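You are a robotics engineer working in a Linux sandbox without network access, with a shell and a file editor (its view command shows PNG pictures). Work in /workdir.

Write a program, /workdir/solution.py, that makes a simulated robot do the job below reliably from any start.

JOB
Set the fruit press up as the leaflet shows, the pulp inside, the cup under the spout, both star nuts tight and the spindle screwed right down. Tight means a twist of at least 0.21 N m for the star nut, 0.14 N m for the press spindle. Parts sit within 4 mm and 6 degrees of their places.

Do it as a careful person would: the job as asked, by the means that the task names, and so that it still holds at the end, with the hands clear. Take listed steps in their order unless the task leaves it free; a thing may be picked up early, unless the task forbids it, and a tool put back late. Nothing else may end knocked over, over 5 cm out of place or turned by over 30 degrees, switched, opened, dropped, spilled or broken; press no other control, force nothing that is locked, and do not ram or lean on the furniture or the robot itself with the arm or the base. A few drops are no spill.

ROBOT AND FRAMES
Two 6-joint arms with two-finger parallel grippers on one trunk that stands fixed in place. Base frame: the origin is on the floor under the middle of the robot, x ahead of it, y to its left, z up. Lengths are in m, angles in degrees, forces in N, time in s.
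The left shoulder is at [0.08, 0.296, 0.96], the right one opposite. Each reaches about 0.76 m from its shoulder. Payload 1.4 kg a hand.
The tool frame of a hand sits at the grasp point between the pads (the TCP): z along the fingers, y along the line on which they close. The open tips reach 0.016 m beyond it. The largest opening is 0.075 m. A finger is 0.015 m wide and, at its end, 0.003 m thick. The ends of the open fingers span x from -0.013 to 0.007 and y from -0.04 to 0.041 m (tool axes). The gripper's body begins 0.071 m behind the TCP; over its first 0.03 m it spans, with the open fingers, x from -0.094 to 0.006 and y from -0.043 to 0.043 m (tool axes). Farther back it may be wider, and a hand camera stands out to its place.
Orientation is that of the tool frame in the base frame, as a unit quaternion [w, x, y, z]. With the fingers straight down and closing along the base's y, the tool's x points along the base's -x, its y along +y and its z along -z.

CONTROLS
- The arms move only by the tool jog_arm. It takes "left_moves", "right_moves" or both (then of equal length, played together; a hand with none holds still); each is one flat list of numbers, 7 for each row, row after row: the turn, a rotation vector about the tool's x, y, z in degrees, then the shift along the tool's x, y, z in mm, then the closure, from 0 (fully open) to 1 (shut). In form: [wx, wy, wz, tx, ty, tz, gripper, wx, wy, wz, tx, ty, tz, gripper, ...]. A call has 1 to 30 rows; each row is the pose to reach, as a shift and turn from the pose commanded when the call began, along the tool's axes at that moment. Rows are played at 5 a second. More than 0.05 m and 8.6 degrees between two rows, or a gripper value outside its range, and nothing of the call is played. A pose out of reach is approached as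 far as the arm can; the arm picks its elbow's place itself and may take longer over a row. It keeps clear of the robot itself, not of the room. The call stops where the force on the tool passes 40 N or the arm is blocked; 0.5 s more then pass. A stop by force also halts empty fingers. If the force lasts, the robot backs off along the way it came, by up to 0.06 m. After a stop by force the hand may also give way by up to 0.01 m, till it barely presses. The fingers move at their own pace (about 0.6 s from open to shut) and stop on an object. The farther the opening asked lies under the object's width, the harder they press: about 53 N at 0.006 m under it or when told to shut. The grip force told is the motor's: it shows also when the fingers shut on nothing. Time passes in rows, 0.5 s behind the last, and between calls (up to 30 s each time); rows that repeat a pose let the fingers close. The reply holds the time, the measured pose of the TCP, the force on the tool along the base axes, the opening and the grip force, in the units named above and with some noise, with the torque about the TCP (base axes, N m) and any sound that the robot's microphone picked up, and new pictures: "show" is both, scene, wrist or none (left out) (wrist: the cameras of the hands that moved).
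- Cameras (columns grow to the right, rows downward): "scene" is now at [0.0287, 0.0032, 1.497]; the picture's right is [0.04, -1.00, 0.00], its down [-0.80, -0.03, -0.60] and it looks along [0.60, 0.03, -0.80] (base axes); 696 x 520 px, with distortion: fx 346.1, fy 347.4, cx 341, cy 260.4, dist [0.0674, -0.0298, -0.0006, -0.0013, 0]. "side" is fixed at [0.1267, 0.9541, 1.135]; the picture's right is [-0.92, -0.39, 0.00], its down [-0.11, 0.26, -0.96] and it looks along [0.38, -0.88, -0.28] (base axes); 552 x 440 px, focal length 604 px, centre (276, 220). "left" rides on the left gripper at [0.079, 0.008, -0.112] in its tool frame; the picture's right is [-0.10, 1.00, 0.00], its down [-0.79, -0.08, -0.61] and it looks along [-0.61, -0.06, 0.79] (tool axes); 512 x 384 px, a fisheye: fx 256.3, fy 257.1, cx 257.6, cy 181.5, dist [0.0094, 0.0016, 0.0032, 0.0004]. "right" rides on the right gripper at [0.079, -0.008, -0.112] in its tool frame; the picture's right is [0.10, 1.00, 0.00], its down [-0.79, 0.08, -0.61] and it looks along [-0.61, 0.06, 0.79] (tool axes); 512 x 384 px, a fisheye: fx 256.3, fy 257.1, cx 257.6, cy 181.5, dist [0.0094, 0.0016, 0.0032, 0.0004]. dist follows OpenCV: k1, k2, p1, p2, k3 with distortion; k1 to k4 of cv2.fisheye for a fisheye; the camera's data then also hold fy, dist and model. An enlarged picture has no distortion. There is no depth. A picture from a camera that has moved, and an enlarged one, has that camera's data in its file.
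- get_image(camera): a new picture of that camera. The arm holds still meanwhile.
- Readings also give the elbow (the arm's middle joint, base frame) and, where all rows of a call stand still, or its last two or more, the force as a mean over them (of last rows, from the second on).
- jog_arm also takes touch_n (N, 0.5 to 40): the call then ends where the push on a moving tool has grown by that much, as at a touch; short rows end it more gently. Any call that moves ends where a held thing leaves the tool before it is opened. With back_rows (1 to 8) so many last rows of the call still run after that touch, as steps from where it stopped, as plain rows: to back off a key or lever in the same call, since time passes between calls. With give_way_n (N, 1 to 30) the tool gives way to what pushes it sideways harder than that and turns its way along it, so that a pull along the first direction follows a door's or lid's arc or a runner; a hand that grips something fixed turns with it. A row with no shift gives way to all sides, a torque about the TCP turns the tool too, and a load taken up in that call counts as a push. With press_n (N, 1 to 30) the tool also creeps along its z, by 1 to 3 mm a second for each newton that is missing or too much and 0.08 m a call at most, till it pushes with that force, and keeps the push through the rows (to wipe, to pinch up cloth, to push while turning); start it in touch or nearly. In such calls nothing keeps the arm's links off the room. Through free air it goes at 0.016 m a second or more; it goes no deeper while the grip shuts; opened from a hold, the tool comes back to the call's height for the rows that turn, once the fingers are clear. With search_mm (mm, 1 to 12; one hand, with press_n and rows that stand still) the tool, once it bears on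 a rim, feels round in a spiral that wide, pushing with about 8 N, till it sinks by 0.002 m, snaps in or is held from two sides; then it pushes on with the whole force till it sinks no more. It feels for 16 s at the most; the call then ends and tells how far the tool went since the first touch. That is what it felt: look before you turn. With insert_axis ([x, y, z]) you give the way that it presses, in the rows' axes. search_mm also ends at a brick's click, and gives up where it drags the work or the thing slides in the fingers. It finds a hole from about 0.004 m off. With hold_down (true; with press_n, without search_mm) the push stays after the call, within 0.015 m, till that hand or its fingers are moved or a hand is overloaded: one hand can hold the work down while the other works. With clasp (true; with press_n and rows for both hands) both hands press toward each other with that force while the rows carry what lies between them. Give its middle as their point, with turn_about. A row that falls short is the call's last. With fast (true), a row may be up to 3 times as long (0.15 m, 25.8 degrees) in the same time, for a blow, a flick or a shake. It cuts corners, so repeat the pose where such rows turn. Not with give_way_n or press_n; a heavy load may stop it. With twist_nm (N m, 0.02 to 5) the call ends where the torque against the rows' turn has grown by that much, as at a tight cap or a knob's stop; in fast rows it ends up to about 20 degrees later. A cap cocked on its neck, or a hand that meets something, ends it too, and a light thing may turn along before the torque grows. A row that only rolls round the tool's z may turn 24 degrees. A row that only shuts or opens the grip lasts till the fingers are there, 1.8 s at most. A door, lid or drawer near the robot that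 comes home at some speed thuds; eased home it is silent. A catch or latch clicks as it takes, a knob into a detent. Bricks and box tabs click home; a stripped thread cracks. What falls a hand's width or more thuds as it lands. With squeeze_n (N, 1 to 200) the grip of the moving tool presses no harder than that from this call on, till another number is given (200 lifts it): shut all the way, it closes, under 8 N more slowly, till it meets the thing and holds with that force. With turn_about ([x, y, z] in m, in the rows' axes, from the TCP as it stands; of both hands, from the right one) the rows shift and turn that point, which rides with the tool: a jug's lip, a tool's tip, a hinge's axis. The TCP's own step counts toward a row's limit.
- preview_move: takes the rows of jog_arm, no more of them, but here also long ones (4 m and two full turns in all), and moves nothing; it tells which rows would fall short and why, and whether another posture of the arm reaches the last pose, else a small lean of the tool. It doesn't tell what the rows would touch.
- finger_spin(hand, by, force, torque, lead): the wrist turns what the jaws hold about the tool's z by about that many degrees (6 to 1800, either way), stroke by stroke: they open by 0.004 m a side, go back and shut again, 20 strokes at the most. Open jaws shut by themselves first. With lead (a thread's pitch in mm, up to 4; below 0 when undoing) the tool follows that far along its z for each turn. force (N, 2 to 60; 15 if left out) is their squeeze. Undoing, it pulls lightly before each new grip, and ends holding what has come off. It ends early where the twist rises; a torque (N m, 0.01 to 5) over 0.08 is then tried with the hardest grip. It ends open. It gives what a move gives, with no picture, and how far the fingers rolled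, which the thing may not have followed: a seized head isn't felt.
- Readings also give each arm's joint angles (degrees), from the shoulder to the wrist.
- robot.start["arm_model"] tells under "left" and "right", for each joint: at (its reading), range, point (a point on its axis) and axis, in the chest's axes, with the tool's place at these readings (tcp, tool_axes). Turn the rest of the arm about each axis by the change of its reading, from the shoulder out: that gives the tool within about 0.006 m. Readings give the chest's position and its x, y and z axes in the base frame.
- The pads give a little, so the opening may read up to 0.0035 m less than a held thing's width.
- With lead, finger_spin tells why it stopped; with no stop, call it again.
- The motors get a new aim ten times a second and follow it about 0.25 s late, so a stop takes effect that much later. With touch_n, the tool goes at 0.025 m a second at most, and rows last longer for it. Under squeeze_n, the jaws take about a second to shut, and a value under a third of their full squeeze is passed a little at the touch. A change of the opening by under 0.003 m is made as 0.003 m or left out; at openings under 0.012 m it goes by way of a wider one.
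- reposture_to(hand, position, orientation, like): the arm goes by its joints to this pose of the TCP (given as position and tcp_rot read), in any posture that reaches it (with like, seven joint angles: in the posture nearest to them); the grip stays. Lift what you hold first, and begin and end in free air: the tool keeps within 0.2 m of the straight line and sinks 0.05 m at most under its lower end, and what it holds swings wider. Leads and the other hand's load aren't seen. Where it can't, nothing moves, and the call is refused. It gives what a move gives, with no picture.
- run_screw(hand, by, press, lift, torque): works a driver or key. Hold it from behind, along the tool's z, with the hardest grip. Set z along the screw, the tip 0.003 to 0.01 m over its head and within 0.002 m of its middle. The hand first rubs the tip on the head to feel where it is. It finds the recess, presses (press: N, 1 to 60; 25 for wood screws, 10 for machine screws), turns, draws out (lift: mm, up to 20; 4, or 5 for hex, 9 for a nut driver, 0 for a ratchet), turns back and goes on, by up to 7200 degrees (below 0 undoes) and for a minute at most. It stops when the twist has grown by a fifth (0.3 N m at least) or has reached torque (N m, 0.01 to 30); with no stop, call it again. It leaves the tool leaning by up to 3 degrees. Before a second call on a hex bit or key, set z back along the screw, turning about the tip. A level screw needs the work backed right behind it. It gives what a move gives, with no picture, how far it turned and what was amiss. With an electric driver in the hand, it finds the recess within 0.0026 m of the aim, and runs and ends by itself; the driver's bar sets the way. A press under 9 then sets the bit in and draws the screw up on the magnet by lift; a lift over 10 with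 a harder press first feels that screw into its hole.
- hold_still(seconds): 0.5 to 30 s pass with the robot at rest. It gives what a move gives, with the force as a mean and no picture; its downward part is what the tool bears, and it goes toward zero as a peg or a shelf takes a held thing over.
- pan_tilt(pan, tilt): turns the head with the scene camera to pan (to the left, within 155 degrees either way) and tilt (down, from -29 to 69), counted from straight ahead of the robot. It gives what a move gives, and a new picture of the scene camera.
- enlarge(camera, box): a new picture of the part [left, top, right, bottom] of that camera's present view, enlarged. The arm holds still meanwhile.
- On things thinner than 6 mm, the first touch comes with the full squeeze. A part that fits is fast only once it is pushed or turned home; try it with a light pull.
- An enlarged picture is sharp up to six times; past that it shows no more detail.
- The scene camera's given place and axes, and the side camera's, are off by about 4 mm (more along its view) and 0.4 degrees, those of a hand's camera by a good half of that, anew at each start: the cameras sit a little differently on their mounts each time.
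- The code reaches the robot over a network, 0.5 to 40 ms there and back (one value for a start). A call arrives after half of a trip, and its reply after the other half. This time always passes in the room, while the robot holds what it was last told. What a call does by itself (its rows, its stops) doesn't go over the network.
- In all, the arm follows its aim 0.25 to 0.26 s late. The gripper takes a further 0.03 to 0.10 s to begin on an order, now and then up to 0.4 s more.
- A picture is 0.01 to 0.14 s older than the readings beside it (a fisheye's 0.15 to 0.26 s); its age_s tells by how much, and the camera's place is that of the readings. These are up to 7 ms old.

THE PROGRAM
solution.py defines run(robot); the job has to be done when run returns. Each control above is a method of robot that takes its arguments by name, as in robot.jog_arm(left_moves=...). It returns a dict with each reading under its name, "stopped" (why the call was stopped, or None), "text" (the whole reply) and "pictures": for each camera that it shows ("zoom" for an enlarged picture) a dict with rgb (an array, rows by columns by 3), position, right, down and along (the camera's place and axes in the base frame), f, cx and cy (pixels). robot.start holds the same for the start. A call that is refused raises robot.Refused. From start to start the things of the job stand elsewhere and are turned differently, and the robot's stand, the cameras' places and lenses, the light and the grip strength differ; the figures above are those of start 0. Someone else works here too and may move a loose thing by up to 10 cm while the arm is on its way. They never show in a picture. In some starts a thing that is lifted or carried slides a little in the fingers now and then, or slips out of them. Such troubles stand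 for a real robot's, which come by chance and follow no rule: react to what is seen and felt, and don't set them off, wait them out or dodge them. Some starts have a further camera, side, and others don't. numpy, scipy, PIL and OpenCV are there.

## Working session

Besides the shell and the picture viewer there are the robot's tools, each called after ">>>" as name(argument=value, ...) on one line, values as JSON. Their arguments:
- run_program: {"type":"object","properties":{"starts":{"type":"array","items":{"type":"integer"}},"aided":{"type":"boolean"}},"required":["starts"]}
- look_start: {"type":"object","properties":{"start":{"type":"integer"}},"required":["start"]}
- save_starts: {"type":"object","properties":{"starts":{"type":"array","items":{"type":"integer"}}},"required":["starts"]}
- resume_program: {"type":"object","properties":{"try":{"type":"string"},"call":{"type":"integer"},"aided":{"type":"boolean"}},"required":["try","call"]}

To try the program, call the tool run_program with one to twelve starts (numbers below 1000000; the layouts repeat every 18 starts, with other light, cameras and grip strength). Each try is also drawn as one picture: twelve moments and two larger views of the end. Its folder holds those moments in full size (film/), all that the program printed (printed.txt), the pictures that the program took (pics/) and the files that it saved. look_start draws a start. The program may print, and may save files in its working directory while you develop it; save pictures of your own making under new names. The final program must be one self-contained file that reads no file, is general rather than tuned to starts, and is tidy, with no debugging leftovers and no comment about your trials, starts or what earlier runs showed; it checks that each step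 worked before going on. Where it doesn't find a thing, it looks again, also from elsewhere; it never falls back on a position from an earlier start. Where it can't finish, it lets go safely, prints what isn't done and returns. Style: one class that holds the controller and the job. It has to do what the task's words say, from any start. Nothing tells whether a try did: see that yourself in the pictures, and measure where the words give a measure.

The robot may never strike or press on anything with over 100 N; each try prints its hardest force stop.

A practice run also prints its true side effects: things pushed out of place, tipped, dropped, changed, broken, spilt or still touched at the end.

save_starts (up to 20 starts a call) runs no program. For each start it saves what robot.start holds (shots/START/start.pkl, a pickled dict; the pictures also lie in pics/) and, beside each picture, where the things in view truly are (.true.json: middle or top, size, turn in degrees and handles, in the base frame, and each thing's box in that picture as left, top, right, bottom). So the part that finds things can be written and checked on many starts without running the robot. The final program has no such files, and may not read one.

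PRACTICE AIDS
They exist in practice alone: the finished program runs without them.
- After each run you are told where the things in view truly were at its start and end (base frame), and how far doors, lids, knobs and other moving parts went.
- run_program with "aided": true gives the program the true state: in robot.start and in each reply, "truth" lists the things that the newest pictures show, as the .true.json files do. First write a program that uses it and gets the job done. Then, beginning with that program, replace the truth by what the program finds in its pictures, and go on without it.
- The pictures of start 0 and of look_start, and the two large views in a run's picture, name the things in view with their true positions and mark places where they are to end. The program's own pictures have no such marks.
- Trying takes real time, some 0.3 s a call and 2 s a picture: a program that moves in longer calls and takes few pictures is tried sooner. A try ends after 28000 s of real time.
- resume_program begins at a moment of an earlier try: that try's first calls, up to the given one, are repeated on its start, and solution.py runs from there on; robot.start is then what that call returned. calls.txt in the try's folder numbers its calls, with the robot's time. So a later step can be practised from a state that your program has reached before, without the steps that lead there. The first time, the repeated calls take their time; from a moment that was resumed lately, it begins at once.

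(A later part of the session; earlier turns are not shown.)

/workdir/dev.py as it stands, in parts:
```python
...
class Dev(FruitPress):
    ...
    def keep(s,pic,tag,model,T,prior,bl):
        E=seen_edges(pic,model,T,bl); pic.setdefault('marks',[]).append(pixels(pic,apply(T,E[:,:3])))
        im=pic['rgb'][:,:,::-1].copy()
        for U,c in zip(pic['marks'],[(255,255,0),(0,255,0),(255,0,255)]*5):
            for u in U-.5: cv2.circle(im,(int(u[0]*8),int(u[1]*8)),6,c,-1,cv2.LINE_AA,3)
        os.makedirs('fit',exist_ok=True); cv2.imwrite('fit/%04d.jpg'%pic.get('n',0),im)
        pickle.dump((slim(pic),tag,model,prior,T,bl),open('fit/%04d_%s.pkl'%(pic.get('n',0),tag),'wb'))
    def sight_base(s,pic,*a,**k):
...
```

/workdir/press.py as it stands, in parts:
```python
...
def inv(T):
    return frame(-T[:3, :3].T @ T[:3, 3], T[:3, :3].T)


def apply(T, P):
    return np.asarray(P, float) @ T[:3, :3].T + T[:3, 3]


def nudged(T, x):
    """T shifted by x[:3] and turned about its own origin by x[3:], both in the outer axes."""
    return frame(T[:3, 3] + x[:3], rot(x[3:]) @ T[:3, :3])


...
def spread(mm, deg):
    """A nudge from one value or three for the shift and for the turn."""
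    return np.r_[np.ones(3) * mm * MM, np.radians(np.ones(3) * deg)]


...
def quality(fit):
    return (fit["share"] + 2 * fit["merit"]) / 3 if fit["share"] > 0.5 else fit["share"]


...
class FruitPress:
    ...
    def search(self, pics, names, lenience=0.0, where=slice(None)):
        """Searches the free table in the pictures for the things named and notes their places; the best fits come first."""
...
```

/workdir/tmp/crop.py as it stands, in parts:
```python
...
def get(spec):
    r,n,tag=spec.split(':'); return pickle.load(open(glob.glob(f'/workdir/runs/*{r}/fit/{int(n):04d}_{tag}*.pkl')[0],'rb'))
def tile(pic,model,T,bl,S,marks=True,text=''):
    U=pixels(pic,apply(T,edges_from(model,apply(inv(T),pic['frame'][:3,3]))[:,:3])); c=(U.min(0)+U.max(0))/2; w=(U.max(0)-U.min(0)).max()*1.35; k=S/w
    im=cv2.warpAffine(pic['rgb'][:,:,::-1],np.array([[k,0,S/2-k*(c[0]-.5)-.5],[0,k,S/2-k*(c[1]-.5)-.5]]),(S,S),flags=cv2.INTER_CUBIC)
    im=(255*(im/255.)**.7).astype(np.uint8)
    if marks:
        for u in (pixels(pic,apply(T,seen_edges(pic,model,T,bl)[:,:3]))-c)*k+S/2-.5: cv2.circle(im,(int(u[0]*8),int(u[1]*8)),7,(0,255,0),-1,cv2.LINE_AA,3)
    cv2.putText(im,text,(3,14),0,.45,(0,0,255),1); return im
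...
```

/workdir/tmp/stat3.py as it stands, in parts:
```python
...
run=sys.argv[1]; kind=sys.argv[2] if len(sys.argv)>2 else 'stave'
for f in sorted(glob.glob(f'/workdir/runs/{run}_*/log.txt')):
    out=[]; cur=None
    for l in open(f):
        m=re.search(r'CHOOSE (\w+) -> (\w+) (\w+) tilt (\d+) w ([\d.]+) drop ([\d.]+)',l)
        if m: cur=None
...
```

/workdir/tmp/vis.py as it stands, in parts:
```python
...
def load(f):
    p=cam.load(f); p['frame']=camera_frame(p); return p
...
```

View /workdir/tmp/m.png

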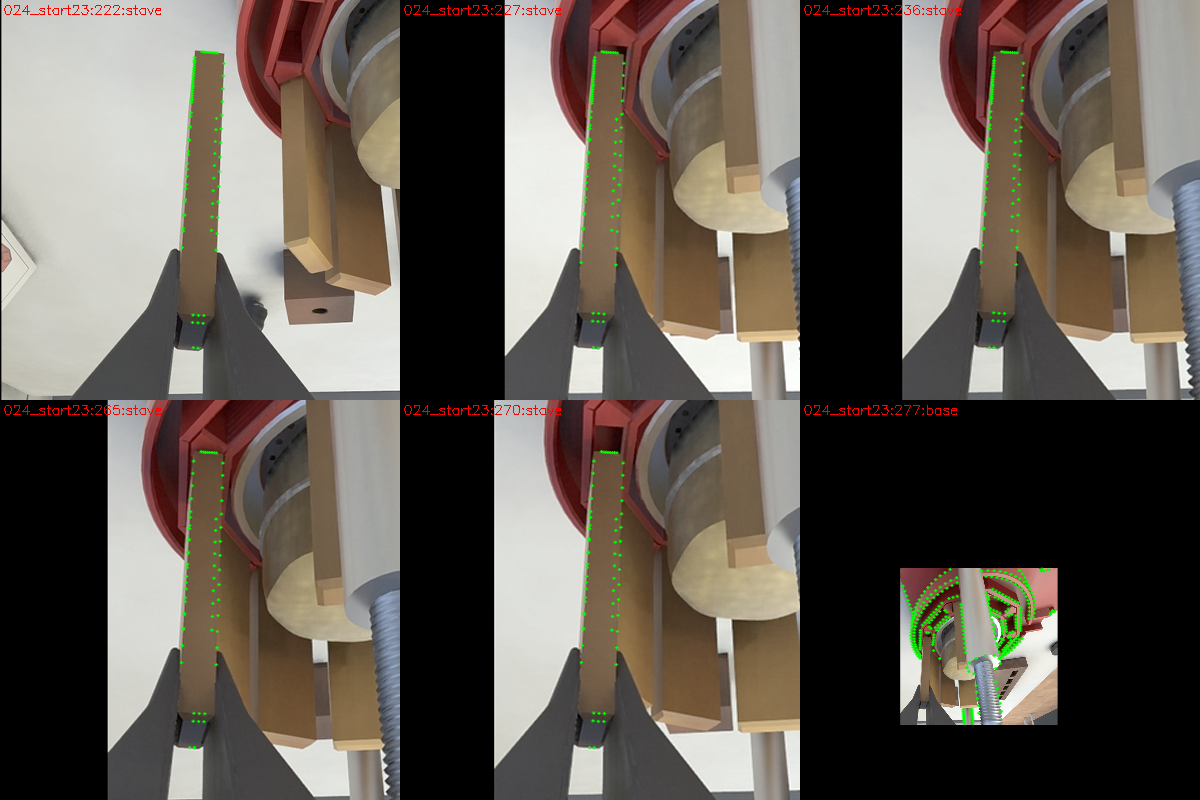

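```bash
cd /workdir && ls runs/024_start23/pics | sed -n 200,206p; ls runs/024_start23/pics | grep -c true; awk '/\[575 /{f=1} f{print} /\[603 /{if(f) exit}' runs/024_start23/log.txt | cut -c1-150 | grep -v "measure base\|base right"; echo; awk '/\[706 /{f=1} f{print} /\[727 /{if(f) exit}' runs/024_start23/log.txt | cut -c1-150 | grep -v "measure base\|base right"
```

```text
185_zoom.png
187_zoom.json
187_zoom.png
195_zoom.json
195_zoom.png
197_zoom.json
197_zoom.png
0
[575 996s]   measure stave8 0.86/0.75 -0.2 0.7 0.1 0.0 -0.1 -0.2
[575 996s]   sight right stave8 True
[575 996s] SITS stave8 True -0.2 0.7 0.1 targetTRUTH stave8 0.1 0.0 -0.5 tilt 0 est 0.0 off 1.4 -0.6 -0.7
[575 996s] CHECKPOINT 09 cpu 127
[575 996s] CHOOSE stave7 -> slot8 right tilt 36 w 9 drop 0 via (0, 28, 36) effort 0.9 at 387.5 137.9
[577 1004s]   measure rack 0.83/0.77 -0.9 1.9 0.3 0.0 -0.0 0.7
[577 1004s]   looked TRUTH stave7 0.2 0.9 1.4 tilt 0 est 0.5 off 1.4 -0.6 -0.7
[578 1006s]   glide -0.1 2.5 -16.3 err 0.3 -0.7 -1.5 -0.3 -0.1 -0.3 F 1.8 0.6 2.9 
[579 1009s]   glide -0.3 0.7 -26.6 err -0.7 -0.5 0.4 0.2 -0.1 -0.1 F 0.7 -0.5 3.3 
[580 1010s]   close 1 gap 8.3 36.8
[583 1016s]   measure stave7 0.75/0.67 -0.1 -0.2 -0.5 -0.2 0.1 0.9
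[583 1016s]   measure stave7 0.88/0.76 -0.1 -0.1 -0.6 -0.4 0.1 2.0
[583 1016s]   held 0.4 0.3 0.8 0.3 0.6 0.4 TRUTH stave7 -0.2 -0.5 -0.7 tilt 1 est 1.0 off 1.4 -0.6 -0.7
[585 1018s]   measure stave7 0.88/0.76 0.2 -0.0 -0.1 -0.1 -0.0 0.1
[585 1018s]   held 0.4 0.3 0.7 0.3 0.6 0.4 TRUTH stave7 0.2 0.0 -0.3 tilt 0 est 0.1 off 1.3 -0.5 -0.7
[587 1022s]   glide 1.9 -1.4 -3.9 err -0.0 0.7 -0.0 0.0 -0.1 0.2 F -0.2 1.5 3.4 
[588 1022s]   measure stave7 0.82/0.72 -0.1 -0.0 0.2 -0.0 -0.0 0.0
[588 1022s]   held 0.4 0.3 0.7 0.3 0.6 0.4 TRUTH stave7 0.5 0.3 -0.1 tilt 0 est 0.1 off 1.4 -0.5 -0.7
[589 1024s]   glide 0.2 -0.5 -9.0 err 0.1 0.2 3.7 0.0 0.0 0.1 F -0.8 1.6 8.7 
[590 1024s]   measure stave7 0.80/0.67 -0.2 0.4 0.0 0.2 0.4 0.4
[590 1024s]   seen_inside False
[591 1026s]   glide -0.2 -0.1 5.3 err 1.2 0.1 0.3 0.2 -0.3 -0.1 F -0.5 -0.3 -4.2 
[592 1026s]   measure stave7 0.84/0.74 -0.2 -0.0 0.1 -0.1 0.2 0.1
[592 1026s]   held 0.5 0.3 0.7 0.3 0.6 0.5 TRUTH stave7 0.3 0.1 0.1 tilt 0 est 0.1 off 1.3 -0.4 -0.7
[593 1028s]   settle True 1 1.0 0.3 0.3 0.1 -0.1 0.0 -> 0.8 0.6 0.0 0.2 -0.0 0.0
[594 1030s]   glide -0.7 -0.4 -9.0 err -0.5 -0.4 3.6 0.2 -0.2 -0.1 F 0.8 -1.4 7.6 
[595 1030s]   measure stave7 0.80/0.67 -0.2 0.5 -0.2 0.3 0.1 0.4
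[595 1030s]   seen_inside False
[597 1034s]   glide 0.5 -0.3 -2.6 err -0.5 0.3 2.7 0.1 -0.1 0.2 F 1.2 0.7 7.2 
[598 1034s]   measure stave7 0.81/0.68 0.0 0.1 -0.2 0.3 0.1 0.4
[598 1034s]   seen_inside False
[599 1036s]   glide -0.9 -1.2 6.3 err 0.8 1.0 0.7 0.3 -0.1 -0.2 F -0.3 1.3 -4.4 
[600 1036s]   measure stave7 0.83/0.73 -0.0 -0.0 -0.2 -0.0 0.1 0.2
[600 1036s]   held 0.4 0.4 0.7 0.4 0.6 0.5 TRUTH stave7 0.1 0.6 -0.7 tilt 1 est 0.3 off 1.4 -0.5 -0.7
[603 1041s]   settle True 3 0.9 0.9 0.5 0.3 -0.0 0.1 -> -0.7 -0.7 -0.2 0.1 0.4 -0.1

[706 1193s] CHOOSE stave7 -> slot8 right tilt 30 w 9 drop 0 via (0, 28, 36) effort 0.8 at 477.9 -471.8
[708 1196s]   measure stave7 0.69/0.69 -1.1 0.7 -0.1 -0.1 0.1 2.8
[708 1196s]   looked TRUTH stave7 -0.7 -1.7 -0.6 tilt 0 est 0.1 off 1.1 -0.5 -0.8
[709 1198s]   glide -1.8 -1.5 -16.9 err 1.0 0.6 -0.1 0.0 -0.0 0.2 F 1.8 0.1 2.9 
[710 1200s]   glide -1.0 -0.6 -28.0 err -0.6 -1.2 -0.3 0.2 0.1 -0.2 F 0.9 0.4 2.9 
[711 1202s]   close 1 gap 8.3 39.2
[714 1209s]   measure stave7 0.83/0.71 -0.1 -0.1 0.0 0.0 0.3 0.8
[714 1209s]   held 0.4 0.3 0.7 0.3 0.5 0.5 TRUTH stave7 0.3 -2.2 -1.2 tilt 6 est 6.2 off 1.1 -0.5 -0.8
[716 1212s]   measure stave7 0.90/0.75 0.3 -0.0 0.1 -0.1 -0.1 0.2
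[716 1212s]   held 0.5 0.3 0.7 0.2 0.5 0.5 TRUTH stave7 -0.1 -0.2 -0.5 tilt 0 est 0.2 off 1.0 -0.5 -0.8
[718 1216s]   glide 1.1 1.7 -6.8 err -0.6 -1.9 0.7 0.1 -0.1 -0.1 F -0.7 -0.5 3.2 
[719 1216s]   measure stave7 0.93/0.77 -0.3 0.1 -0.0 -0.0 0.1 0.1
[719 1216s]   held 0.4 0.3 0.6 0.2 0.5 0.4 TRUTH stave7 0.4 -0.2 -0.6 tilt 0 est 0.1 off 1.1 -0.5 -0.8
[722 1221s]   settle True 3 -0.9 -1.9 0.5 0.1 0.0 0.1 -> -0.3 -0.5 0.7 0.5 0.0 -0.4
[723 1222s]   glide 0.3 1.1 -9.7 err -0.4 -0.4 0.2 -0.0 0.2 -0.3 F 0.8 0.4 3.3 
[724 1224s]   glide 0.1 0.3 -11.5 err -0.4 0.1 -0.2 -0.0 0.3 0.0 F -0.4 -0.5 5.9 
```

```bash
cd /workdir && cat > tmp/stat4.py <<'EOF'
import sys,glob,re,pickle; sys.path.insert(0,'/workdir')
from press import *
run=sys.argv[1]
for f in sorted(glob.glob(f'/workdir/runs/{run}_*/log.txt')):
    out=[]; cur=None
    for l in open(f):
        m=re.search(r'CHOOSE (\w+) -> (\w+) (\w+) tilt (\d+) w ([\d.]+) drop ([\d.]+)',l)
        if m: cur=None
        if m and m[1].startswith('stave'): cur=dict(n=l[1:l.index(' ')],name=m[1],h=m[3][0]+m[4]+('e' if m[5]=='24' else ''),N=[]); out.append(cur)
        if cur and 'held ' in l: cur['N'].append(int(l[1:l.index(' ')]))
    s=''
    for c in out:
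        if len(c['N'])<3 or c['h'][-1]=='e': continue
        pic,tag,model,prior,T,bl=pickle.load(open(f[:-7]+'fit/%04d_%s.pkl'%(c['N'][2],c['name']),'rb'))
        tool=bl[-1][1]; jaw=(inv(T)@tool)[:3,1]; jaw*=np.sign(jaw[1]); n=(inv(tool)@T)[:3,1]; n*=np.sign(n[1])
        s+=' %s%s(%.1f %.1f y%.1f)'%(c['n'],c['h'],np.degrees(n[0]),np.degrees(n[2]),apply(inv(tool)@T,[0,0,.072])[1]*1e3)+('' if len(c['N'])<=3 else '*%d'%(len(c['N'])-2))
    print(f[18:25],s)
EOF
python3 tmp/stat4.py 024; python3 - <<'EOF'
import sys; sys.path.insert(0,'/workdir/tmp')
from crop import *
ims=[]
for spec,mk in (('024_start23:583:stave',0),('024_start23:583:stave',1),('024_start23:588:stave',0),('024_start23:590:stave',0),('024_start23:714:stave',0),('024_start23:719:stave',0)):
    pic,tag,model,prior,T,bl=get(spec); ims.append(tile(pic,model,T,bl,800,mk,spec)[60:-60,300:500])
cv2.imwrite('/workdir/tmp/m.png',np.hstack(ims))
EOF
```

```text
start23  82l42(-0.5 0.8 y0.2) 104l24(-1.0 0.4 y-0.0) 128l60(-0.3 0.7 y-0.0)*2 156l60(-0.5 0.5 y-0.2)*5 212r30(1.8 -1.4 y0.3)*17 352r24(1.4 -1.1 y0.3) 375r18(2.1 -1.0 y0.3)*17 528r18(0.0 0.4 y-0.5) 549r36(0.6 -0.6 y-0.1) 575r36(1.9 -1.0 y0.3)*17 706r30(1.0 -0.7 y-0.0) 727l30(-0.9 0.3 y-0.3) 748l24(-1.1 0.4 y-0.3)
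start25  139r30(2.2 -0.8 y0.9)*4 197r60(0.7 -1.7 y0.7)*2 226l60(-0.5 1.6 y-1.0)*3 269l48(-1.3 1.0 y-1.2)*11 377l48(-1.2 1.4 y-1.1)
start26  93r36(0.3 -0.7 y0.1) 120r66(0.5 -0.3 y-0.1)*2 149r60(0.6 -0.3 y0.0) 168l36(-0.5 0.2 y-0.3) 187l18(-0.6 0.4 y-0.4) 210l30(-0.7 0.3 y-0.4) 232l6(-0.5 -0.1 y-0.1) 252l6(-0.7 0.2 y0.2) 274l18(-0.1 0.4 y0.0)
start27  152r66(-0.1 -0.8 y-0.1)*2 186r66(0.2 -0.1 y-0.0)*2 217l36(-0.3 0.3 y0.3) 239l18(-0.4 0.4 y0.2) 261l30(-0.1 0.5 y-0.1) 282l30(-0.6 0.6 y-0.2) 302l6(-0.2 -0.1 y-0.2) 321l18(-0.3 0.3 y-0.1)
start28 
start29  95r18(0.6 -0.2 y0.3) 121r60(0.5 -0.5 y0.3) 140r60(0.4 -0.5 y0.2) 159r30(0.7 -0.3 y0.3) 178r18(0.5 0.0 y0.2) 199r36(0.4 -0.4 y0.3) 220r30(0.5 -0.7 y0.4) 242r30(0.7 0.2 y0.5) 261r30(1.2 -2.3 y0.4)
start30  96r36(0.3 -0.8 y-0.2) 123r66(0.5 -0.6 y-0.4) 143r60(0.6 -0.4 y-0.1) 163l36(-0.6 0.2 y-0.8) 183l18(-1.3 -0.0 y-0.7) 204l18(-0.2 0.0 y-0.3) 225l30(-0.9 0.2 y-0.4) 249l6(-1.2 -0.0 y-0.5) 271l18(-0.8 0.2 y-0.3)
start31  79r60(1.0 -1.1 y0.2) 97r60(0.6 -1.1 y0.1) 118r18(1.5 -0.6 y0.1)*2 146r18(0.7 -0.7 y0.1) 166r24(1.5 -1.0 y0.5) 186r18(1.6 -0.7 y0.5) 207r36(1.1 -0.7 y0.0)*2 232r30(1.6 -0.8 y0.0) 251l30(-0.2 0.4 y0.2) 270l30(-0.1 0.1 y0.0)
start32  117r36(1.2 -1.2 y0.3)*5 177r18(1.2 -0.1 y0.8)*17
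start33  208r72(0.5 -1.0 y0.9)*3 251l54(-0.2 0.6 y-0.0) 274r66(0.9 -1.2 y0.9) 318l60(0.1 0.3 y-0.0) 338l48(-0.3 0.2 y-0.1)
start34  139r30(1.0 -0.7 y0.8)*2 172l60(-0.5 1.3 y0.0)*2 199r60(0.5 -1.2 y0.5) 220l54(-0.9 1.1 y-0.3)*2 252l48(-0.7 0.7 y0.0) 272r48(0.6 -0.9 y0.5) 293r60(1.4 -2.9 y0.7)*2
start35  80l42(-0.5 0.2 y-0.2) 103l24(-0.2 0.3 y-0.2) 123r60(1.4 -1.8 y0.4)*11 230r60(0.2 -0.4 y0.1) 252r30(0.4 -0.4 y0.2)*3 291r18(1.9 -1.0 y0.4) 314r36(0.4 -0.2 y0.0)*2 346l30(-0.6 0.1 y0.2) 368r30(1.0 -0.9 y0.4)*2 400r30(1.0 -0.9 y0.1)
```

View /workdir/tmp/m.png

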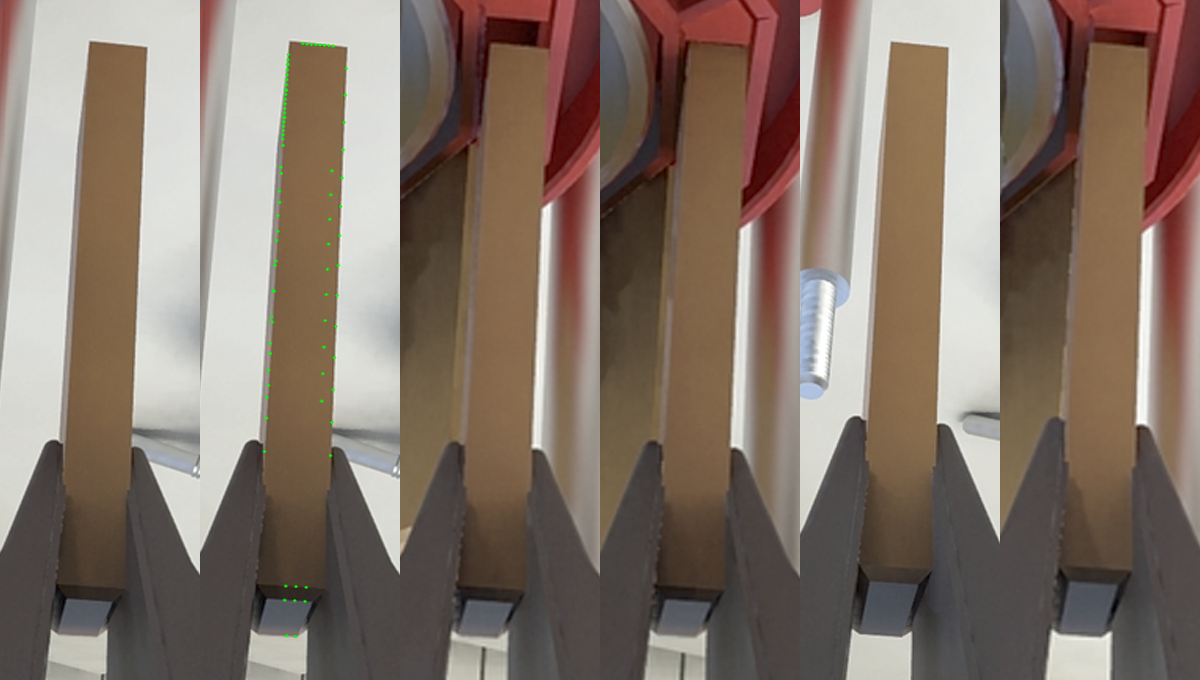

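```bash
cd /workdir/tmp && python3 - <<'EOF'
s=open('refit.py').read()
s=s.replace("N=[],E=[])","N=[],E=[],M=[],G=[])")
s=s.replace("        if cur and 'held ' in l:\n","""        m=re.search(r'measure stave\\d+ ([\\d.]+)/([\\d.]+) (.*)',l)
        if cur and m: cur['M'].append((l[1:l.index(' ')],quality(dict(share=float(m[1]),merit=float(m[2]))),np.array(m[3].split(),float)*spread(1,1)))
        if cur and 'held ' in l:
            M=[m for m in cur['M'] if m[0]==l[1:l.index(' ')]] or [(0,0,np.zeros(6))]; cur['G'].append(M[-1][2] if M[-1][1]>M[0][1]+.1 else M[0][2])
""")
s=s.replace("pickle.load(open(f[:-7]+'fit/%04d_%s.pkl'%(n,c['name']),'rb'));","pickle.load(open(glob.glob(f[:-7]+'fit/%04d_stave*.pkl'%n)[0],'rb')); T0=nudged(prior,c['G'][i]);")
s=s.replace("if len(c['N'])<3 or not c['E'][2]: continue","if len(c['N'])<3 or not c['E'][2] or not all(glob.glob(f[:-7]+'fit/%04d_stave*.pkl'%n) for n in c['N'][:3]): continue")
open('refit.py','w').write(s)
EOF
timeout 280 python3 refit.py 024 2>&1 | tail -12; timeout 280 python3 refit.py 024 "(0.25,1.2,0.25)" 2>&1 | tail -12
```

```text
      nx nz | along across up | shares | old
lf 38 [-0.03 -0.01 -0.37  0.05 -0.33  0.95  0.94  0.89 -0.22 -0.07 -0.57] 
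   sd [0.13 0.14 0.85 0.46 0.8  0.06 0.08 0.17 0.79 0.48 0.45]
rf 47 [ 0.   -0.02 -0.09 -0.02 -0.5   0.95  0.91  0.84  0.14  0.21 -0.54] 
   sd [0.17 0.16 1.48 0.43 1.25 0.1  0.12 0.12 1.25 0.44 0.73]
le 7 [ 0.27  0.23 -0.48  0.2  -0.33  0.97  0.96  0.93 -0.66  0.31 -0.26] 
   sd [0.53 0.41 0.9  0.72 0.35 0.03 0.04 0.08 0.83 0.73 0.32]
re 12 [ 0.1   0.21  0.08 -0.2  -0.66  0.95  0.92  0.86  0.1  -0.19 -0.76] 
   sd [0.49 0.31 0.59 0.73 0.51 0.07 0.08 0.12 0.6  0.7  0.31]
[('start23:104', 'lf', [-0.0, 0.0, -2.2, -0.5, 2.9, 1.0, 0.7, 0.7]), ('start25:139', 'rf', [0.1, 0.2, 3.0, -0.2, -0.3, 1.0, 1.0, 1.0]), ('start25:226', 'lf', [-0.1, -0.1, -2.3, -0.3, 1.1, 0.9, 0.7, 0.8]), ('start26:93', 'rf', [-0.1, -0.0, 2.1, 0.7, -0.6, 0.9, 0.8, 0.9]), ('start32:177', 'rf', [-0.3, -0.3, 0.5, 0.5, -2.5, 1.0, 1.0, 0.8]), ('start34:293', 'rf', [0.3, 0.1, -2.3, -0.0, 0.1, 0.9, 0.9, 0.9]), ('start35:291', 'rf', [-0.3, -0.3, -7.4, -0.2, -6.8, 0.3, 0.4, 0.4]), ('start35:314', 'rf', [0.1, 0.1, -2.2, 0.9, 1.3, 0.9, 0.9, 0.8])]
      nx nz | along across up | shares | old
lf 38 [-0.01 -0.02 -0.36  0.06 -0.33  0.95  0.94  0.88 -0.22 -0.07 -0.57] 
   sd [0.07 0.11 0.84 0.46 0.8  0.06 0.08 0.17 0.79 0.48 0.45]
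rf 47 [ 0.01 -0.01 -0.08 -0.02 -0.65  0.95  0.91  0.85  0.14  0.21 -0.54] 
   sd [0.09 0.12 1.53 0.44 1.35 0.1  0.12 0.12 1.25 0.44 0.73]
le 7 [ 0.1   0.08 -0.5   0.22 -0.32  0.9   0.92  0.9  -0.66  0.31 -0.26] 
   sd [0.26 0.22 0.92 0.72 0.36 0.14 0.07 0.08 0.83 0.73 0.32]
re 12 [ 0.09  0.11 -0.33 -0.23 -0.29  0.85  0.88  0.82  0.1  -0.19 -0.76] 
   sd [0.22 0.16 1.54 0.81 1.59 0.18 0.13 0.19 0.6  0.7  0.31]
[('start23:104', 'lf', [0.0, 0.0, -2.2, -0.5, 2.9, 1.0, 0.7, 0.7]), ('start25:139', 'rf', [0.1, 0.1, 3.0, -0.2, -0.3, 1.0, 1.0, 1.0]), ('start25:226', 'lf', [-0.1, -0.1, -2.3, -0.2, 1.1, 0.9, 0.7, 0.8]), ('start26:93', 'rf', [-0.0, -0.0, 2.8, 0.7, -2.1, 0.9, 0.7, 0.7]), ('start32:177', 'rf', [-0.1, -0.2, 0.5, 0.5, -2.5, 0.9, 1.0, 0.8]), ('start32:318', 're', [0.1, 0.1, -5.1, -1.9, 4.9, 0.3, 0.5, 0.3]), ('start33:137', 'le', [0.5, 0.1, -2.0, -0.0, 0.3, 0.7, 0.9, 0.8]), ('start35:123', 'rf', [0.2, 0.1, -0.6, -0.1, 2.1, 0.9, 0.9, 0.7]), ('start35:291', 'rf', [-0.0, -0.1, -8.2, -0.3, -7.9, 0.4, 0.4, 0.6])]
```

```bash
cd /workdir && L=runs/024_start25/log.txt; grep -n "PRINT" $L | head -4; awk '/\[269 /{f=1} f{print} /PRINT/{if(f) exit}' $L | cut -c1-140 | grep -v "measure base\|seen_ins" | tail -32; echo ...; awk '/\[39[0-9] /{f=1} f{print}' $L | cut -c1-140 | head -32
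```

```text
143:PRINT Trying again: the press is not where it was. 
377:PRINT Trying again: the stave5 does not go in. 
450:PRINT Trying again: the rack is not where it was. 
458:PRINT Trying again: the rack is not where it was. 
[306 579s]   settle True 5 -0.9 0.7 -2.2 -0.0 0.6 -0.0 -> 0.5 -0.2 -0.9 0.3 0.1 -1.0
[307 581s]   glide -0.7 0.5 -8.2 err 0.5 -1.6 3.6 -0.4 -0.2 -0.1 F -2.1 1.8 3.9 
[308 581s]   measure stave5 0.79/0.69 -0.1 -0.1 0.1 0.0 -0.0 -0.1
[310 585s]   glide -0.1 0.3 -3.5 err 0.2 -0.9 2.6 -0.2 -0.1 -0.1 F -8.4 9.6 0.5 
[311 585s]   measure stave5 0.77/0.68 -0.1 -0.3 -0.0 0.1 0.1 -0.2
[312 587s]   glide 2.8 -1.6 6.4 err 0.1 -0.3 -0.2 -0.3 -0.1 -0.0 F -8.4 10.0 -0.7 
[313 587s]   base left True share 0.62 moved -0.1 0.3 -0.3 0.0 0.0 0.0 | base -0.0 0.1 -0.0 -0.0
[313 587s]   measure stave5 0.87/0.79 0.6 -0.6 0.1 -0.2 -0.2 -0.1
[313 587s]   held 0.4 0.3 0.7 0.4 0.8 0.5 TRUTH stave5 1.6 0.1 -1.1 tilt 2 est 0.6 off -15.4 -4.0 4.6
[314 589s]   settle True 1 0.8 -1.2 0.2 -0.5 -0.4 -0.2 -> -0.1 -0.3 -0.5 -0.3 -0.1 -0.4
[315 591s]   glide 0.3 -0.1 -8.5 err -0.4 0.0 4.7 -0.0 -0.1 -0.1 F -3.1 2.6 5.3 
[316 591s]   measure stave5 0.84/0.74 0.0 0.1 0.3 -0.0 0.1 -0.1
[318 595s]   glide 0.2 -0.6 -5.0 err -0.6 -0.3 4.8 -0.0 -0.1 -0.0 F -9.8 11.9 1.3 
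[319 595s]   measure stave5 0.79/0.68 -0.0 0.0 -0.1 -0.0 0.2 -0.1
[320 597s]   glide -3.5 3.4 4.3 err 1.2 -0.6 -0.0 -0.1 -0.0 -0.0 F 8.3 -9.5 -0.9 
[321 597s]   base left True share 0.59 moved -0.1 -0.4 0.3 -0.0 -0.0 0.0 | base -0.1 -0.3 -0.0 -0.0
[321 597s]   measure stave5 0.84/0.77 0.2 -0.0 0.1 -0.0 0.0 0.1
[321 597s]   held 0.5 0.3 0.7 0.4 0.9 0.5 TRUTH stave5 1.6 -0.2 -0.5 tilt 2 est 0.2 off -15.2 -3.8 4.6
[326 605s]   settle True 5 1.5 -0.2 -0.3 -0.2 0.0 0.0 -> -0.1 0.4 -0.2 -0.2 0.4 -0.2
[327 606s]   glide -0.5 -0.7 -8.8 err 2.0 -2.4 4.1 -0.6 -0.5 0.0 F -0.5 1.4 3.2 
[328 606s]   measure stave5 0.77/0.67 -0.0 0.0 0.1 0.1 0.1 -0.1
[330 611s]   glide -1.9 1.7 -3.3 err 2.2 -2.3 2.6 -0.5 -0.5 -0.0 F -8.6 9.0 -1.2 
[331 611s]   measure stave5 0.78/0.68 -0.2 -0.3 -0.0 0.2 0.1 -0.3
[332 613s]   glide 4.0 -2.5 6.5 err -0.8 0.3 1.0 0.1 0.2 -0.2 F -10.0 9.7 -0.7 
[333 613s]   base left True share 0.63 moved -0.3 -0.1 -0.3 -0.0 0.0 0.0 | base -0.1 0.0 0.0 -0.0
[333 613s]   measure stave5 0.87/0.79 -0.2 -0.1 -0.0 -0.0 0.2 0.1
[333 613s]   held 0.4 0.3 0.7 0.4 0.9 0.4 TRUTH stave5 1.8 0.3 -1.0 tilt 1 est 0.3 off -15.1 -3.8 4.6
[334 615s]   glide 0.3 -0.2 -10.2 err 1.7 -2.0 6.1 -0.5 -0.5 0.0 F -0.1 -0.5 4.6 
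[335 615s]   measure stave5 0.85/0.74 0.1 0.1 0.3 0.1 0.1 0.0
[337 620s]   glide -2.3 1.7 -5.9 err 2.7 -3.2 5.5 -0.8 -0.8 -0.1 F -9.1 9.6 -0.1 
[338 620s]   measure stave5 0.77/0.68 -0.2 -0.1 -0.1 0.2 -0.1 -3.1
PRINT Trying again: the stave5 does not go in. 
...
[390 707s]   base left True share 0.52 moved 0.5 0.4 0.0 -0.0 -0.0 -0.0 | base 0.2 0.0 -0.1 -0.0
[390 707s]   measure stave6 0.70/0.65 0.3 0.2 0.1 0.2 -0.1 -0.2
[390 707s]   measure stave6 0.82/0.73 0.1 0.6 -0.0 2.3 0.6 -1.0
[390 707s]   held 0.4 0.3 0.7 0.3 0.8 0.4 TRUTH stave6 1.4 0.5 -0.6 tilt 0 est 0.3 off -15.1 -4.0 4.3
[395 715s]   settle True 5 -1.3 0.2 1.6 0.3 0.0 -0.3 -> -0.3 0.5 1.9 0.5 -0.5 -0.6
[396 717s]   glide 0.9 0.1 -10.9 err -0.2 0.1 -1.8 -0.0 0.2 -0.0 F 0.8 -1.2 4.4 
[397 719s]   glide -0.1 -0.1 -9.5 err -0.3 -0.4 -0.5 0.1 0.1 -0.2 F 2.9 -1.5 5.8 
[400 722s]   base left True share 0.58 moved -0.3 -0.1 -0.2 0.0 -0.0 0.0 | base -0.1 0.0 0.0 0.0
[400 722s]   measure stave6 0.78/0.72 0.0 -0.4 -0.1 0.0 0.2 -0.7
[400 722s]   sight left stave6 True
[400 722s] SITS stave6 True 0.0 -0.4 -0.1 targetTRUTH stave6 0.2 0.2 -0.5 tilt 0 est 0.0 off -15.0 -4.0 4.3
[400 722s] CHECKPOINT 10 cpu 92
[400 722s] CHOOSE stave7 -> slot8 right tilt 54 w 9 drop 0 via (0, 28, 36) effort 1.9 at 445.6 153.9
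[405 740s]   measure rack 0.17/0.25 -6.0 2.8 1.0 -0.0 -0.1 0.0
PRINT Trying again: the rack is not where it was. 
[410 751s]   base scene True share 0.83 moved 0.6 0.0 -0.0 -0.0 -0.0 -0.0 | base 0.5 0.1 0.0 -0.0
[412 752s]   base scene True share 0.85 moved 0.1 0.0 -0.0 -0.0 -0.0 0.0 | base 0.0 0.0 -0.0 0.0
[413 752s]   measure rack 0.91/0.91 1.1 -0.6 0.0 0.0 -0.4 -0.6
[413 752s]   sight scene rack True
[413 752s] FOUND rack 421.3 147.7 736.6 lean 0
[413 752s] CHOOSE stave7 -> slot8 right tilt 54 w 9 drop 0 via (0, 28, 36) effort 1.9 at 446.7 153.1
[416 762s]   measure rack 0.15/0.23 -2.2 -2.2 -0.2 0.0 -0.0 0.4
PRINT Trying again: the rack is not where it was. 
[421 773s]   base scene True share 0.85 moved 0.0 0.0 -0.0 -0.0 -0.0 0.0 | base -0.0 0.0 -0.0 0.0
[423 774s]   base scene True share 0.85 moved 0.0 -0.0 -0.0 -0.0 -0.0 0.0 | base -0.0 0.0 -0.0 0.0
[424 774s]   measure rack 0.89/0.89 0.1 0.0 -0.3 -0.0 -0.0 -0.0
[424 774s]   sight scene rack True
[424 774s] FOUND rack 421.4 147.7 736.2 lean 0
[424 774s] CHOOSE stave7 -> slot8 right tilt 54 w 9 drop 0 via (0, 28, 36) effort 1.9 at 446.8 153.1
[427 784s]   measure rack 0.13/0.22 -5.3 -0.8 0.4 0.0 -0.1 0.7
PRINT Trying again: the rack is not where it was. 
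[432 795s]   base scene True share 0.85 moved 0.0 0.0 -0.0 -0.0 -0.0 0.0 | base -0.0 0.0 -0.0 0.0
```

```bash
cd /workdir && wc -l src/* dev.py && cat build.sh && cat src/i_handle.py
```

```text
   112 src/a_frames.py
   158 src/b_shapes.py
   108 src/b_z_arm.py
   200 src/c_parts.py
   292 src/d_pictures.py
   368 src/f_core.py
   223 src/g_see.py
   121 src/h_plan.py
   215 src/i_handle.py
    99 src/j_screw.py
   101 src/k_job.py
   131 dev.py
  2128 total
#!/bin/bash
cd /workdir; cat src/[a-z]_*.py > press.py

    # ------------------------------------------------------------ taking and putting

    def close(self, h, squeeze):
        """Shuts the jaws until they stand still; gives their gap."""
        self.opening[h] = 0.0
        for _ in range(6):
            before = self.gap(h)
            self.send(h, [self.aim[h]] * 2, squeeze_n=squeeze)
            if self.last[h + "_grasp_force"] > 0.6 * min(squeeze, 30) or abs(self.gap(h) - before) < 0.2:
                break
        return self.gap(h)

    def grasp(self, h, grip, squeeze):
        """Shuts the jaws. Tells whether they hold something as wide as the grip expects; if not, they open again."""
        if max(-5, -0.7 * grip["width"]) < self.close(h, squeeze) - grip["width"] < 4.5:
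            return True
        self.set_opening(h, grip["opening"])
        return False

    def lose(self, name, why):
        """Gives up a thing's place, so that it will be looked for."""
        self.trace(name, self.place[name])
        self.forget(name)
        raise RuntimeError(f"the {name} {why}")

    def look_at(self, h, name):
        """Measures a thing with the hand's camera; one that is not where it was thought to be is given up."""
        whole = self.whole(name)
        pic = self.picture(h, np.vstack([self.bounds(name, margin=0.025), self.bounds(whole)]))
        if name in self.seated:
            self.sight_base(pic)
        lever = (self.place[whole][:3, 3] - self.bounds(whole).mean(0)) * [1, 1, 0]
        fit = self.measure(pic, whole, self.place[whole], doubt((5, 5, 2), (0.4, 0.4, 2.5), lever=lever) / (1 + 8 * (name in self.seated)))
        if fit["share"] < 0.45:
            self.lose(whole, "is not where it was")
        self.put(whole, fit["frame"])

    def reach_around(self, h, name, grip):
        """Brings the open jaws down around a thing, to the tool frame grip in the thing's own. Gives the pads' miss."""
        pads = shift(*PAD)
        self.go(h, self.joints_at(h, raised(self.place[name] @ grip, HOVER)))
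        for attempt in range(3):
            self.look_at(h, name)
            goal = self.place[name] @ grip
            over = min(HOVER - 10, 10 + (self.bounds(name)[:, 2].max() - (goal @ pads)[2, 3]) / MM)
            self.glide(h, raised(goal, over), 9)
            self.settle(h, raised(goal, over) @ pads, spread((2, 2, 3), 2.5), pads, 3)
            self.glide(h, goal, 6, free=False)
            if (self.tool(h) @ pads)[2, 3] - (goal @ pads)[2, 3] < (4 + 2 * attempt) * MM:
                self.settle(h, goal @ pads, spread((1.5, 1.5, 1.2), 2), pads, 3)
                return inv(self.tool(h) @ pads) @ goal @ pads
            self.glide(h, raised(goal, HOVER), 9)
        self.lose(name, "is in the fingers' way")

    def take(self, name, plan, stop):
        """Takes a thing up as planned, in order to bring it to stop."""
        h, grip = plan["hand"], plan["grip"]
        self.opening[h] = grip["opening"]
        miss = self.reach_around(h, name, plan["take"] @ grip["pose"])
        if not self.grasp(h, grip, SQUEEZE.get(kind_of(name), 40)):
            self.lose(name, "is not between the fingers")
        held_at = shift(*PAD) @ frame(miss[:3, 3] * [1, 0, 1], rot(rotvec(miss) * [0, 1, 0])) @ inv(grip["pose"] @ shift(*PAD))
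        self.held = {"name": name, "hand": h, "weight": WEIGHT.get(kind_of(name), 0.3), "gap": self.gap(h), "opening": grip["opening"],
                     "wobble": np.array(grip["wobble"]), "grip": held_at, "stops": [stop, stop]}
        self.held["doubt"] = self.slip((1.5, 1.0, 1.5), 1.0)
        self.trace(name, self.place[name])
        self.trace(name, self.target_frame(stop))
        self.forget(name)
        self.glide(h, raised(self.tool(h), HOVER), 10, rest=0, free=False)

    def held_frame(self):
        return self.tool(self.held["hand"]) @ self.held["grip"]

    def slip(self, mm, wobbles):
        """The doubt, in the tool's axes, about a held thing that may have shifted and rocked so much between the pads."""
        return doubt(mm, wobbles * self.held["wobble"], lever=self.held["grip"][:3, 3] - PAD * MM)

    def measure_held(self, pic):
        """Improves what is known of how the thing is held. One that does not fit there may have slid in the fingers."""
        held, tool = self.held, self.tool(self.held["hand"])
        axes = np.kron(np.eye(2), tool[:3, :3])
        fit = self.measure(pic, held["name"], self.held_frame(), axes @ held["doubt"] @ axes.T)
        if fit["share"] < 0.8:
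            wide = held["doubt"] + self.slip((5, 0.5, 5), np.array([2, 4, 1]))
            slid = self.measure(pic, held["name"], self.held_frame(), axes @ wide @ axes.T)
            fit = slid if quality(slid) > quality(fit) + 0.1 else fit
        if fit["share"] > 0.4:
            held["grip"], held["doubt"] = inv(tool) @ fit["frame"], axes.T @ fit["doubt"] @ axes
        held["doubt"] = held["doubt"] + self.slip(0.25, 0.2)

    def picture_with_press(self, h, name, T):
        return self.picture(h, np.vstack([self.bounds(name, T, 0.008), apply(self.place["base"], around(0.062, RING_TOP * MM))]))

    def look_in_hand(self, with_press):
        """Measures the held thing, and the press if that is where it goes, in one picture."""
        h, name = self.held["hand"], self.held["name"]
        if with_press:
            pic = self.picture_with_press(h, name, self.held_frame())
            if not self.sight_base(pic) and not self.sight_base(self.picture(h, self.bounds("base"))):
                raise RuntimeError("the press is not where it was")
            pic["frame"] = self.camera_at(pic, self.cal)
        else:
            pic = self.picture(h, self.bounds(name, self.held_frame(), 0.008))
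        self.measure_held(pic)

    def barest_posture(self, h, goal):
        """The posture on the way to goal in which the least clutter shows behind the held thing."""
        path, outline = self.route(h, goal), self.bounds(self.held["name"], self.held["grip"], 0.006)[::4]
        things = [(self.shape_of(n)["solids"], T, -4 * MM) for n, T in self.place.items()] + [([PLATFORM], np.eye(4), 0.0)]
        behind = self.camera_place[h] + 6 * (outline - self.camera_place[h])
        bare = [unblocked(apply(T, behind), apply(T, self.camera_place[h]), things).mean() for T in self.tools_at(h, path)]
        return path[np.argmax(bare + np.linspace(0, 0.05, len(path)))]

    def seen_inside(self, home, entry):
        """Tells whether a picture shows the held thing within its guide, which ends at the frame home."""
        pic = self.picture_with_press(self.held["hand"], self.held["name"], self.held_frame())
        base = self.measure(pic, "base", self.place["base"], doubt(2, 0.5))
        part = self.measure(pic, self.held["name"], self.held_frame(), doubt((1, 1, 2), 1.5))
        off = gap_to(home, self.place["base"] @ inv(base["frame"]) @ part["frame"])[:3] / MM
        return min(base["share"], part["share"]) > 0.4 and off[2] < entry - 3 and norm(off[:2]) < 2.5

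    def lower(self, target):
        """Brings the held thing into its place.

        The camera is least sure along its line of sight, so a thing that does not enter is offered again along that line.
        """
        h, name, plan = self.held["hand"], self.held["name"], self.way_to_put_held(target)
        if not plan:
            raise RuntimeError(f"the {name} cannot be put down as it is held")
        entry, inside, on_press = target["entry"], max(plan["drop"], target["entry"] - 6), not target.get("loose")

        def part_at(*offset):
            return self.beside(target, offset) @ plan["put"]

        def tool_at(*offset):
            return part_at(*offset) @ inv(self.held["grip"])

        def sinks_to(z, slack):
            self.glide(h, tool_at(*spot, z), 4, free=False, press=0.5)
            short = (self.held_frame()[2, 3] - part_at(*spot, z)[2, 3]) / MM
            return short < slack or self.seen_inside(part_at(target["slide"], 0, 0), entry) if on_press else short < 5

        self.go(h, self.barest_posture(h, self.joints_at(h, tool_at(*plan["approach"][0]))))
        self.look_in_hand(False)
        self.go(h, self.joints_at(h, tool_at(*plan["approach"][0])))
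        self.look_in_hand(on_press)
        for offset in plan["approach"][1:]:
            self.glide(h, tool_at(*offset), 7, rest=0)
        sight = unit(apply(inv(self.target_frame(target)) @ tool_at(0, 0, 0), self.camera_place[h])[:2])
        tolerance = spread((target["play"], target["play"], 1.2), (1.2, 1.2, 1.5 if self.shape_of(name)["period"] else 20))
        for attempt, along in enumerate((0, 0, 1.8, -1.8, 3.4, -3.4)):
            spot = sight * along + (target["slide"], 0)
            self.glide(h, tool_at(*spot, entry + 3), 7)
            self.look_in_hand(on_press)
            self.settle(h, part_at(*spot, entry + 3), tolerance, self.held["grip"])
            entered = sinks_to(inside, 1.8)
            if not entered and attempt:
                circle = [tool_at(*p) for p in around(1.8, inside - 2, spot, 10)]
                self.play(h, self.joints_at(h, circle), free=False, press=1.0)
                entered = sinks_to(inside, 1.8)
            if entered and (inside == plan["drop"] or sinks_to(plan["drop"], 2.5)):
                if target["slide"]:
                    self.glide(h, tool_at(-1.5, 0, 0), 3, free=False, press=0.5)
                return
            self.loosen_base()
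            self.held["doubt"] = self.held["doubt"] + self.slip((0.7, 0.2, 0.7), 0.8)
        raise RuntimeError(f"the {name} does not go in")

    def release(self, T):
        """Lets the held thing go, which then is expected at T, and draws the hand back."""
        h, name, opening = self.held["hand"], self.held["name"], self.held["opening"]
        self.place[name], self.held = T, None
        self.set_opening(h, opening)
        self.withdraw(h)

    def withdraw(self, h, height=30):
        """Takes the hand straight up, or back along its fingers where that leaves more room."""
        T = self.tool(h)
        ways = [raised(T, height), raised(T, height / 2) @ shift(z=-height / 2), T @ shift(z=-height), raised(T, height / 3), T]
        for goal in ways:
            path = self.line_to(h, goal, 9)
            clear = self.clearance(h, [self.joints(h), *path], self.opening[h] or self.gap(h), carried=self.carried(h))
            if self.room_in_joints(h, path).min() > 0 and clear[1:].min() > min(clear[0], 0) - 1.5 * MM:
                self.play(h, path, 3)
                return

    def is_at(self, name, target):
        return norm(gap_to(self.place[name], self.target_frame(target))[:3]) < 3.5 * MM and lean(self.place[name]) < 5

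    def sits(self, h, name, target):
        """Looks whether a thing just let go is in its place."""
        pic = self.picture_with_press(h, name, self.place[name])
        self.loosen_base()
        self.sight_base(pic)
        return self.sight(pic, name, self.target_frame(target), 0.45) and self.is_at(name, target)

    def note_seated(self, name, target):
        self.seated[name] = target["pose"]
        self.put_base(self.place["base"])

    def put_down(self):
        """Brings the held thing to the stop that it was taken for; when that has failed twice, to a free spot."""
        h, name = self.held["hand"], self.held["name"]
        spots = (spot for spot in itertools.islice(self.spots(name), 100) if spot.get("loose") and self.way_to_put_held(spot))
        stop = self.held["stops"].pop() if self.held["stops"] else next(spots, None)
        if stop is None:
            raise RuntimeError(f"there is no room to put the {name} down")
        self.lower(stop)
        self.release(self.target_frame(stop))
        if not stop.get("loose"):
            if not self.sits(h, name, stop):
                self.forget(name)
                raise RuntimeError(f"the {name} is not seen in its place")
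            self.note_seated(name, stop)
```

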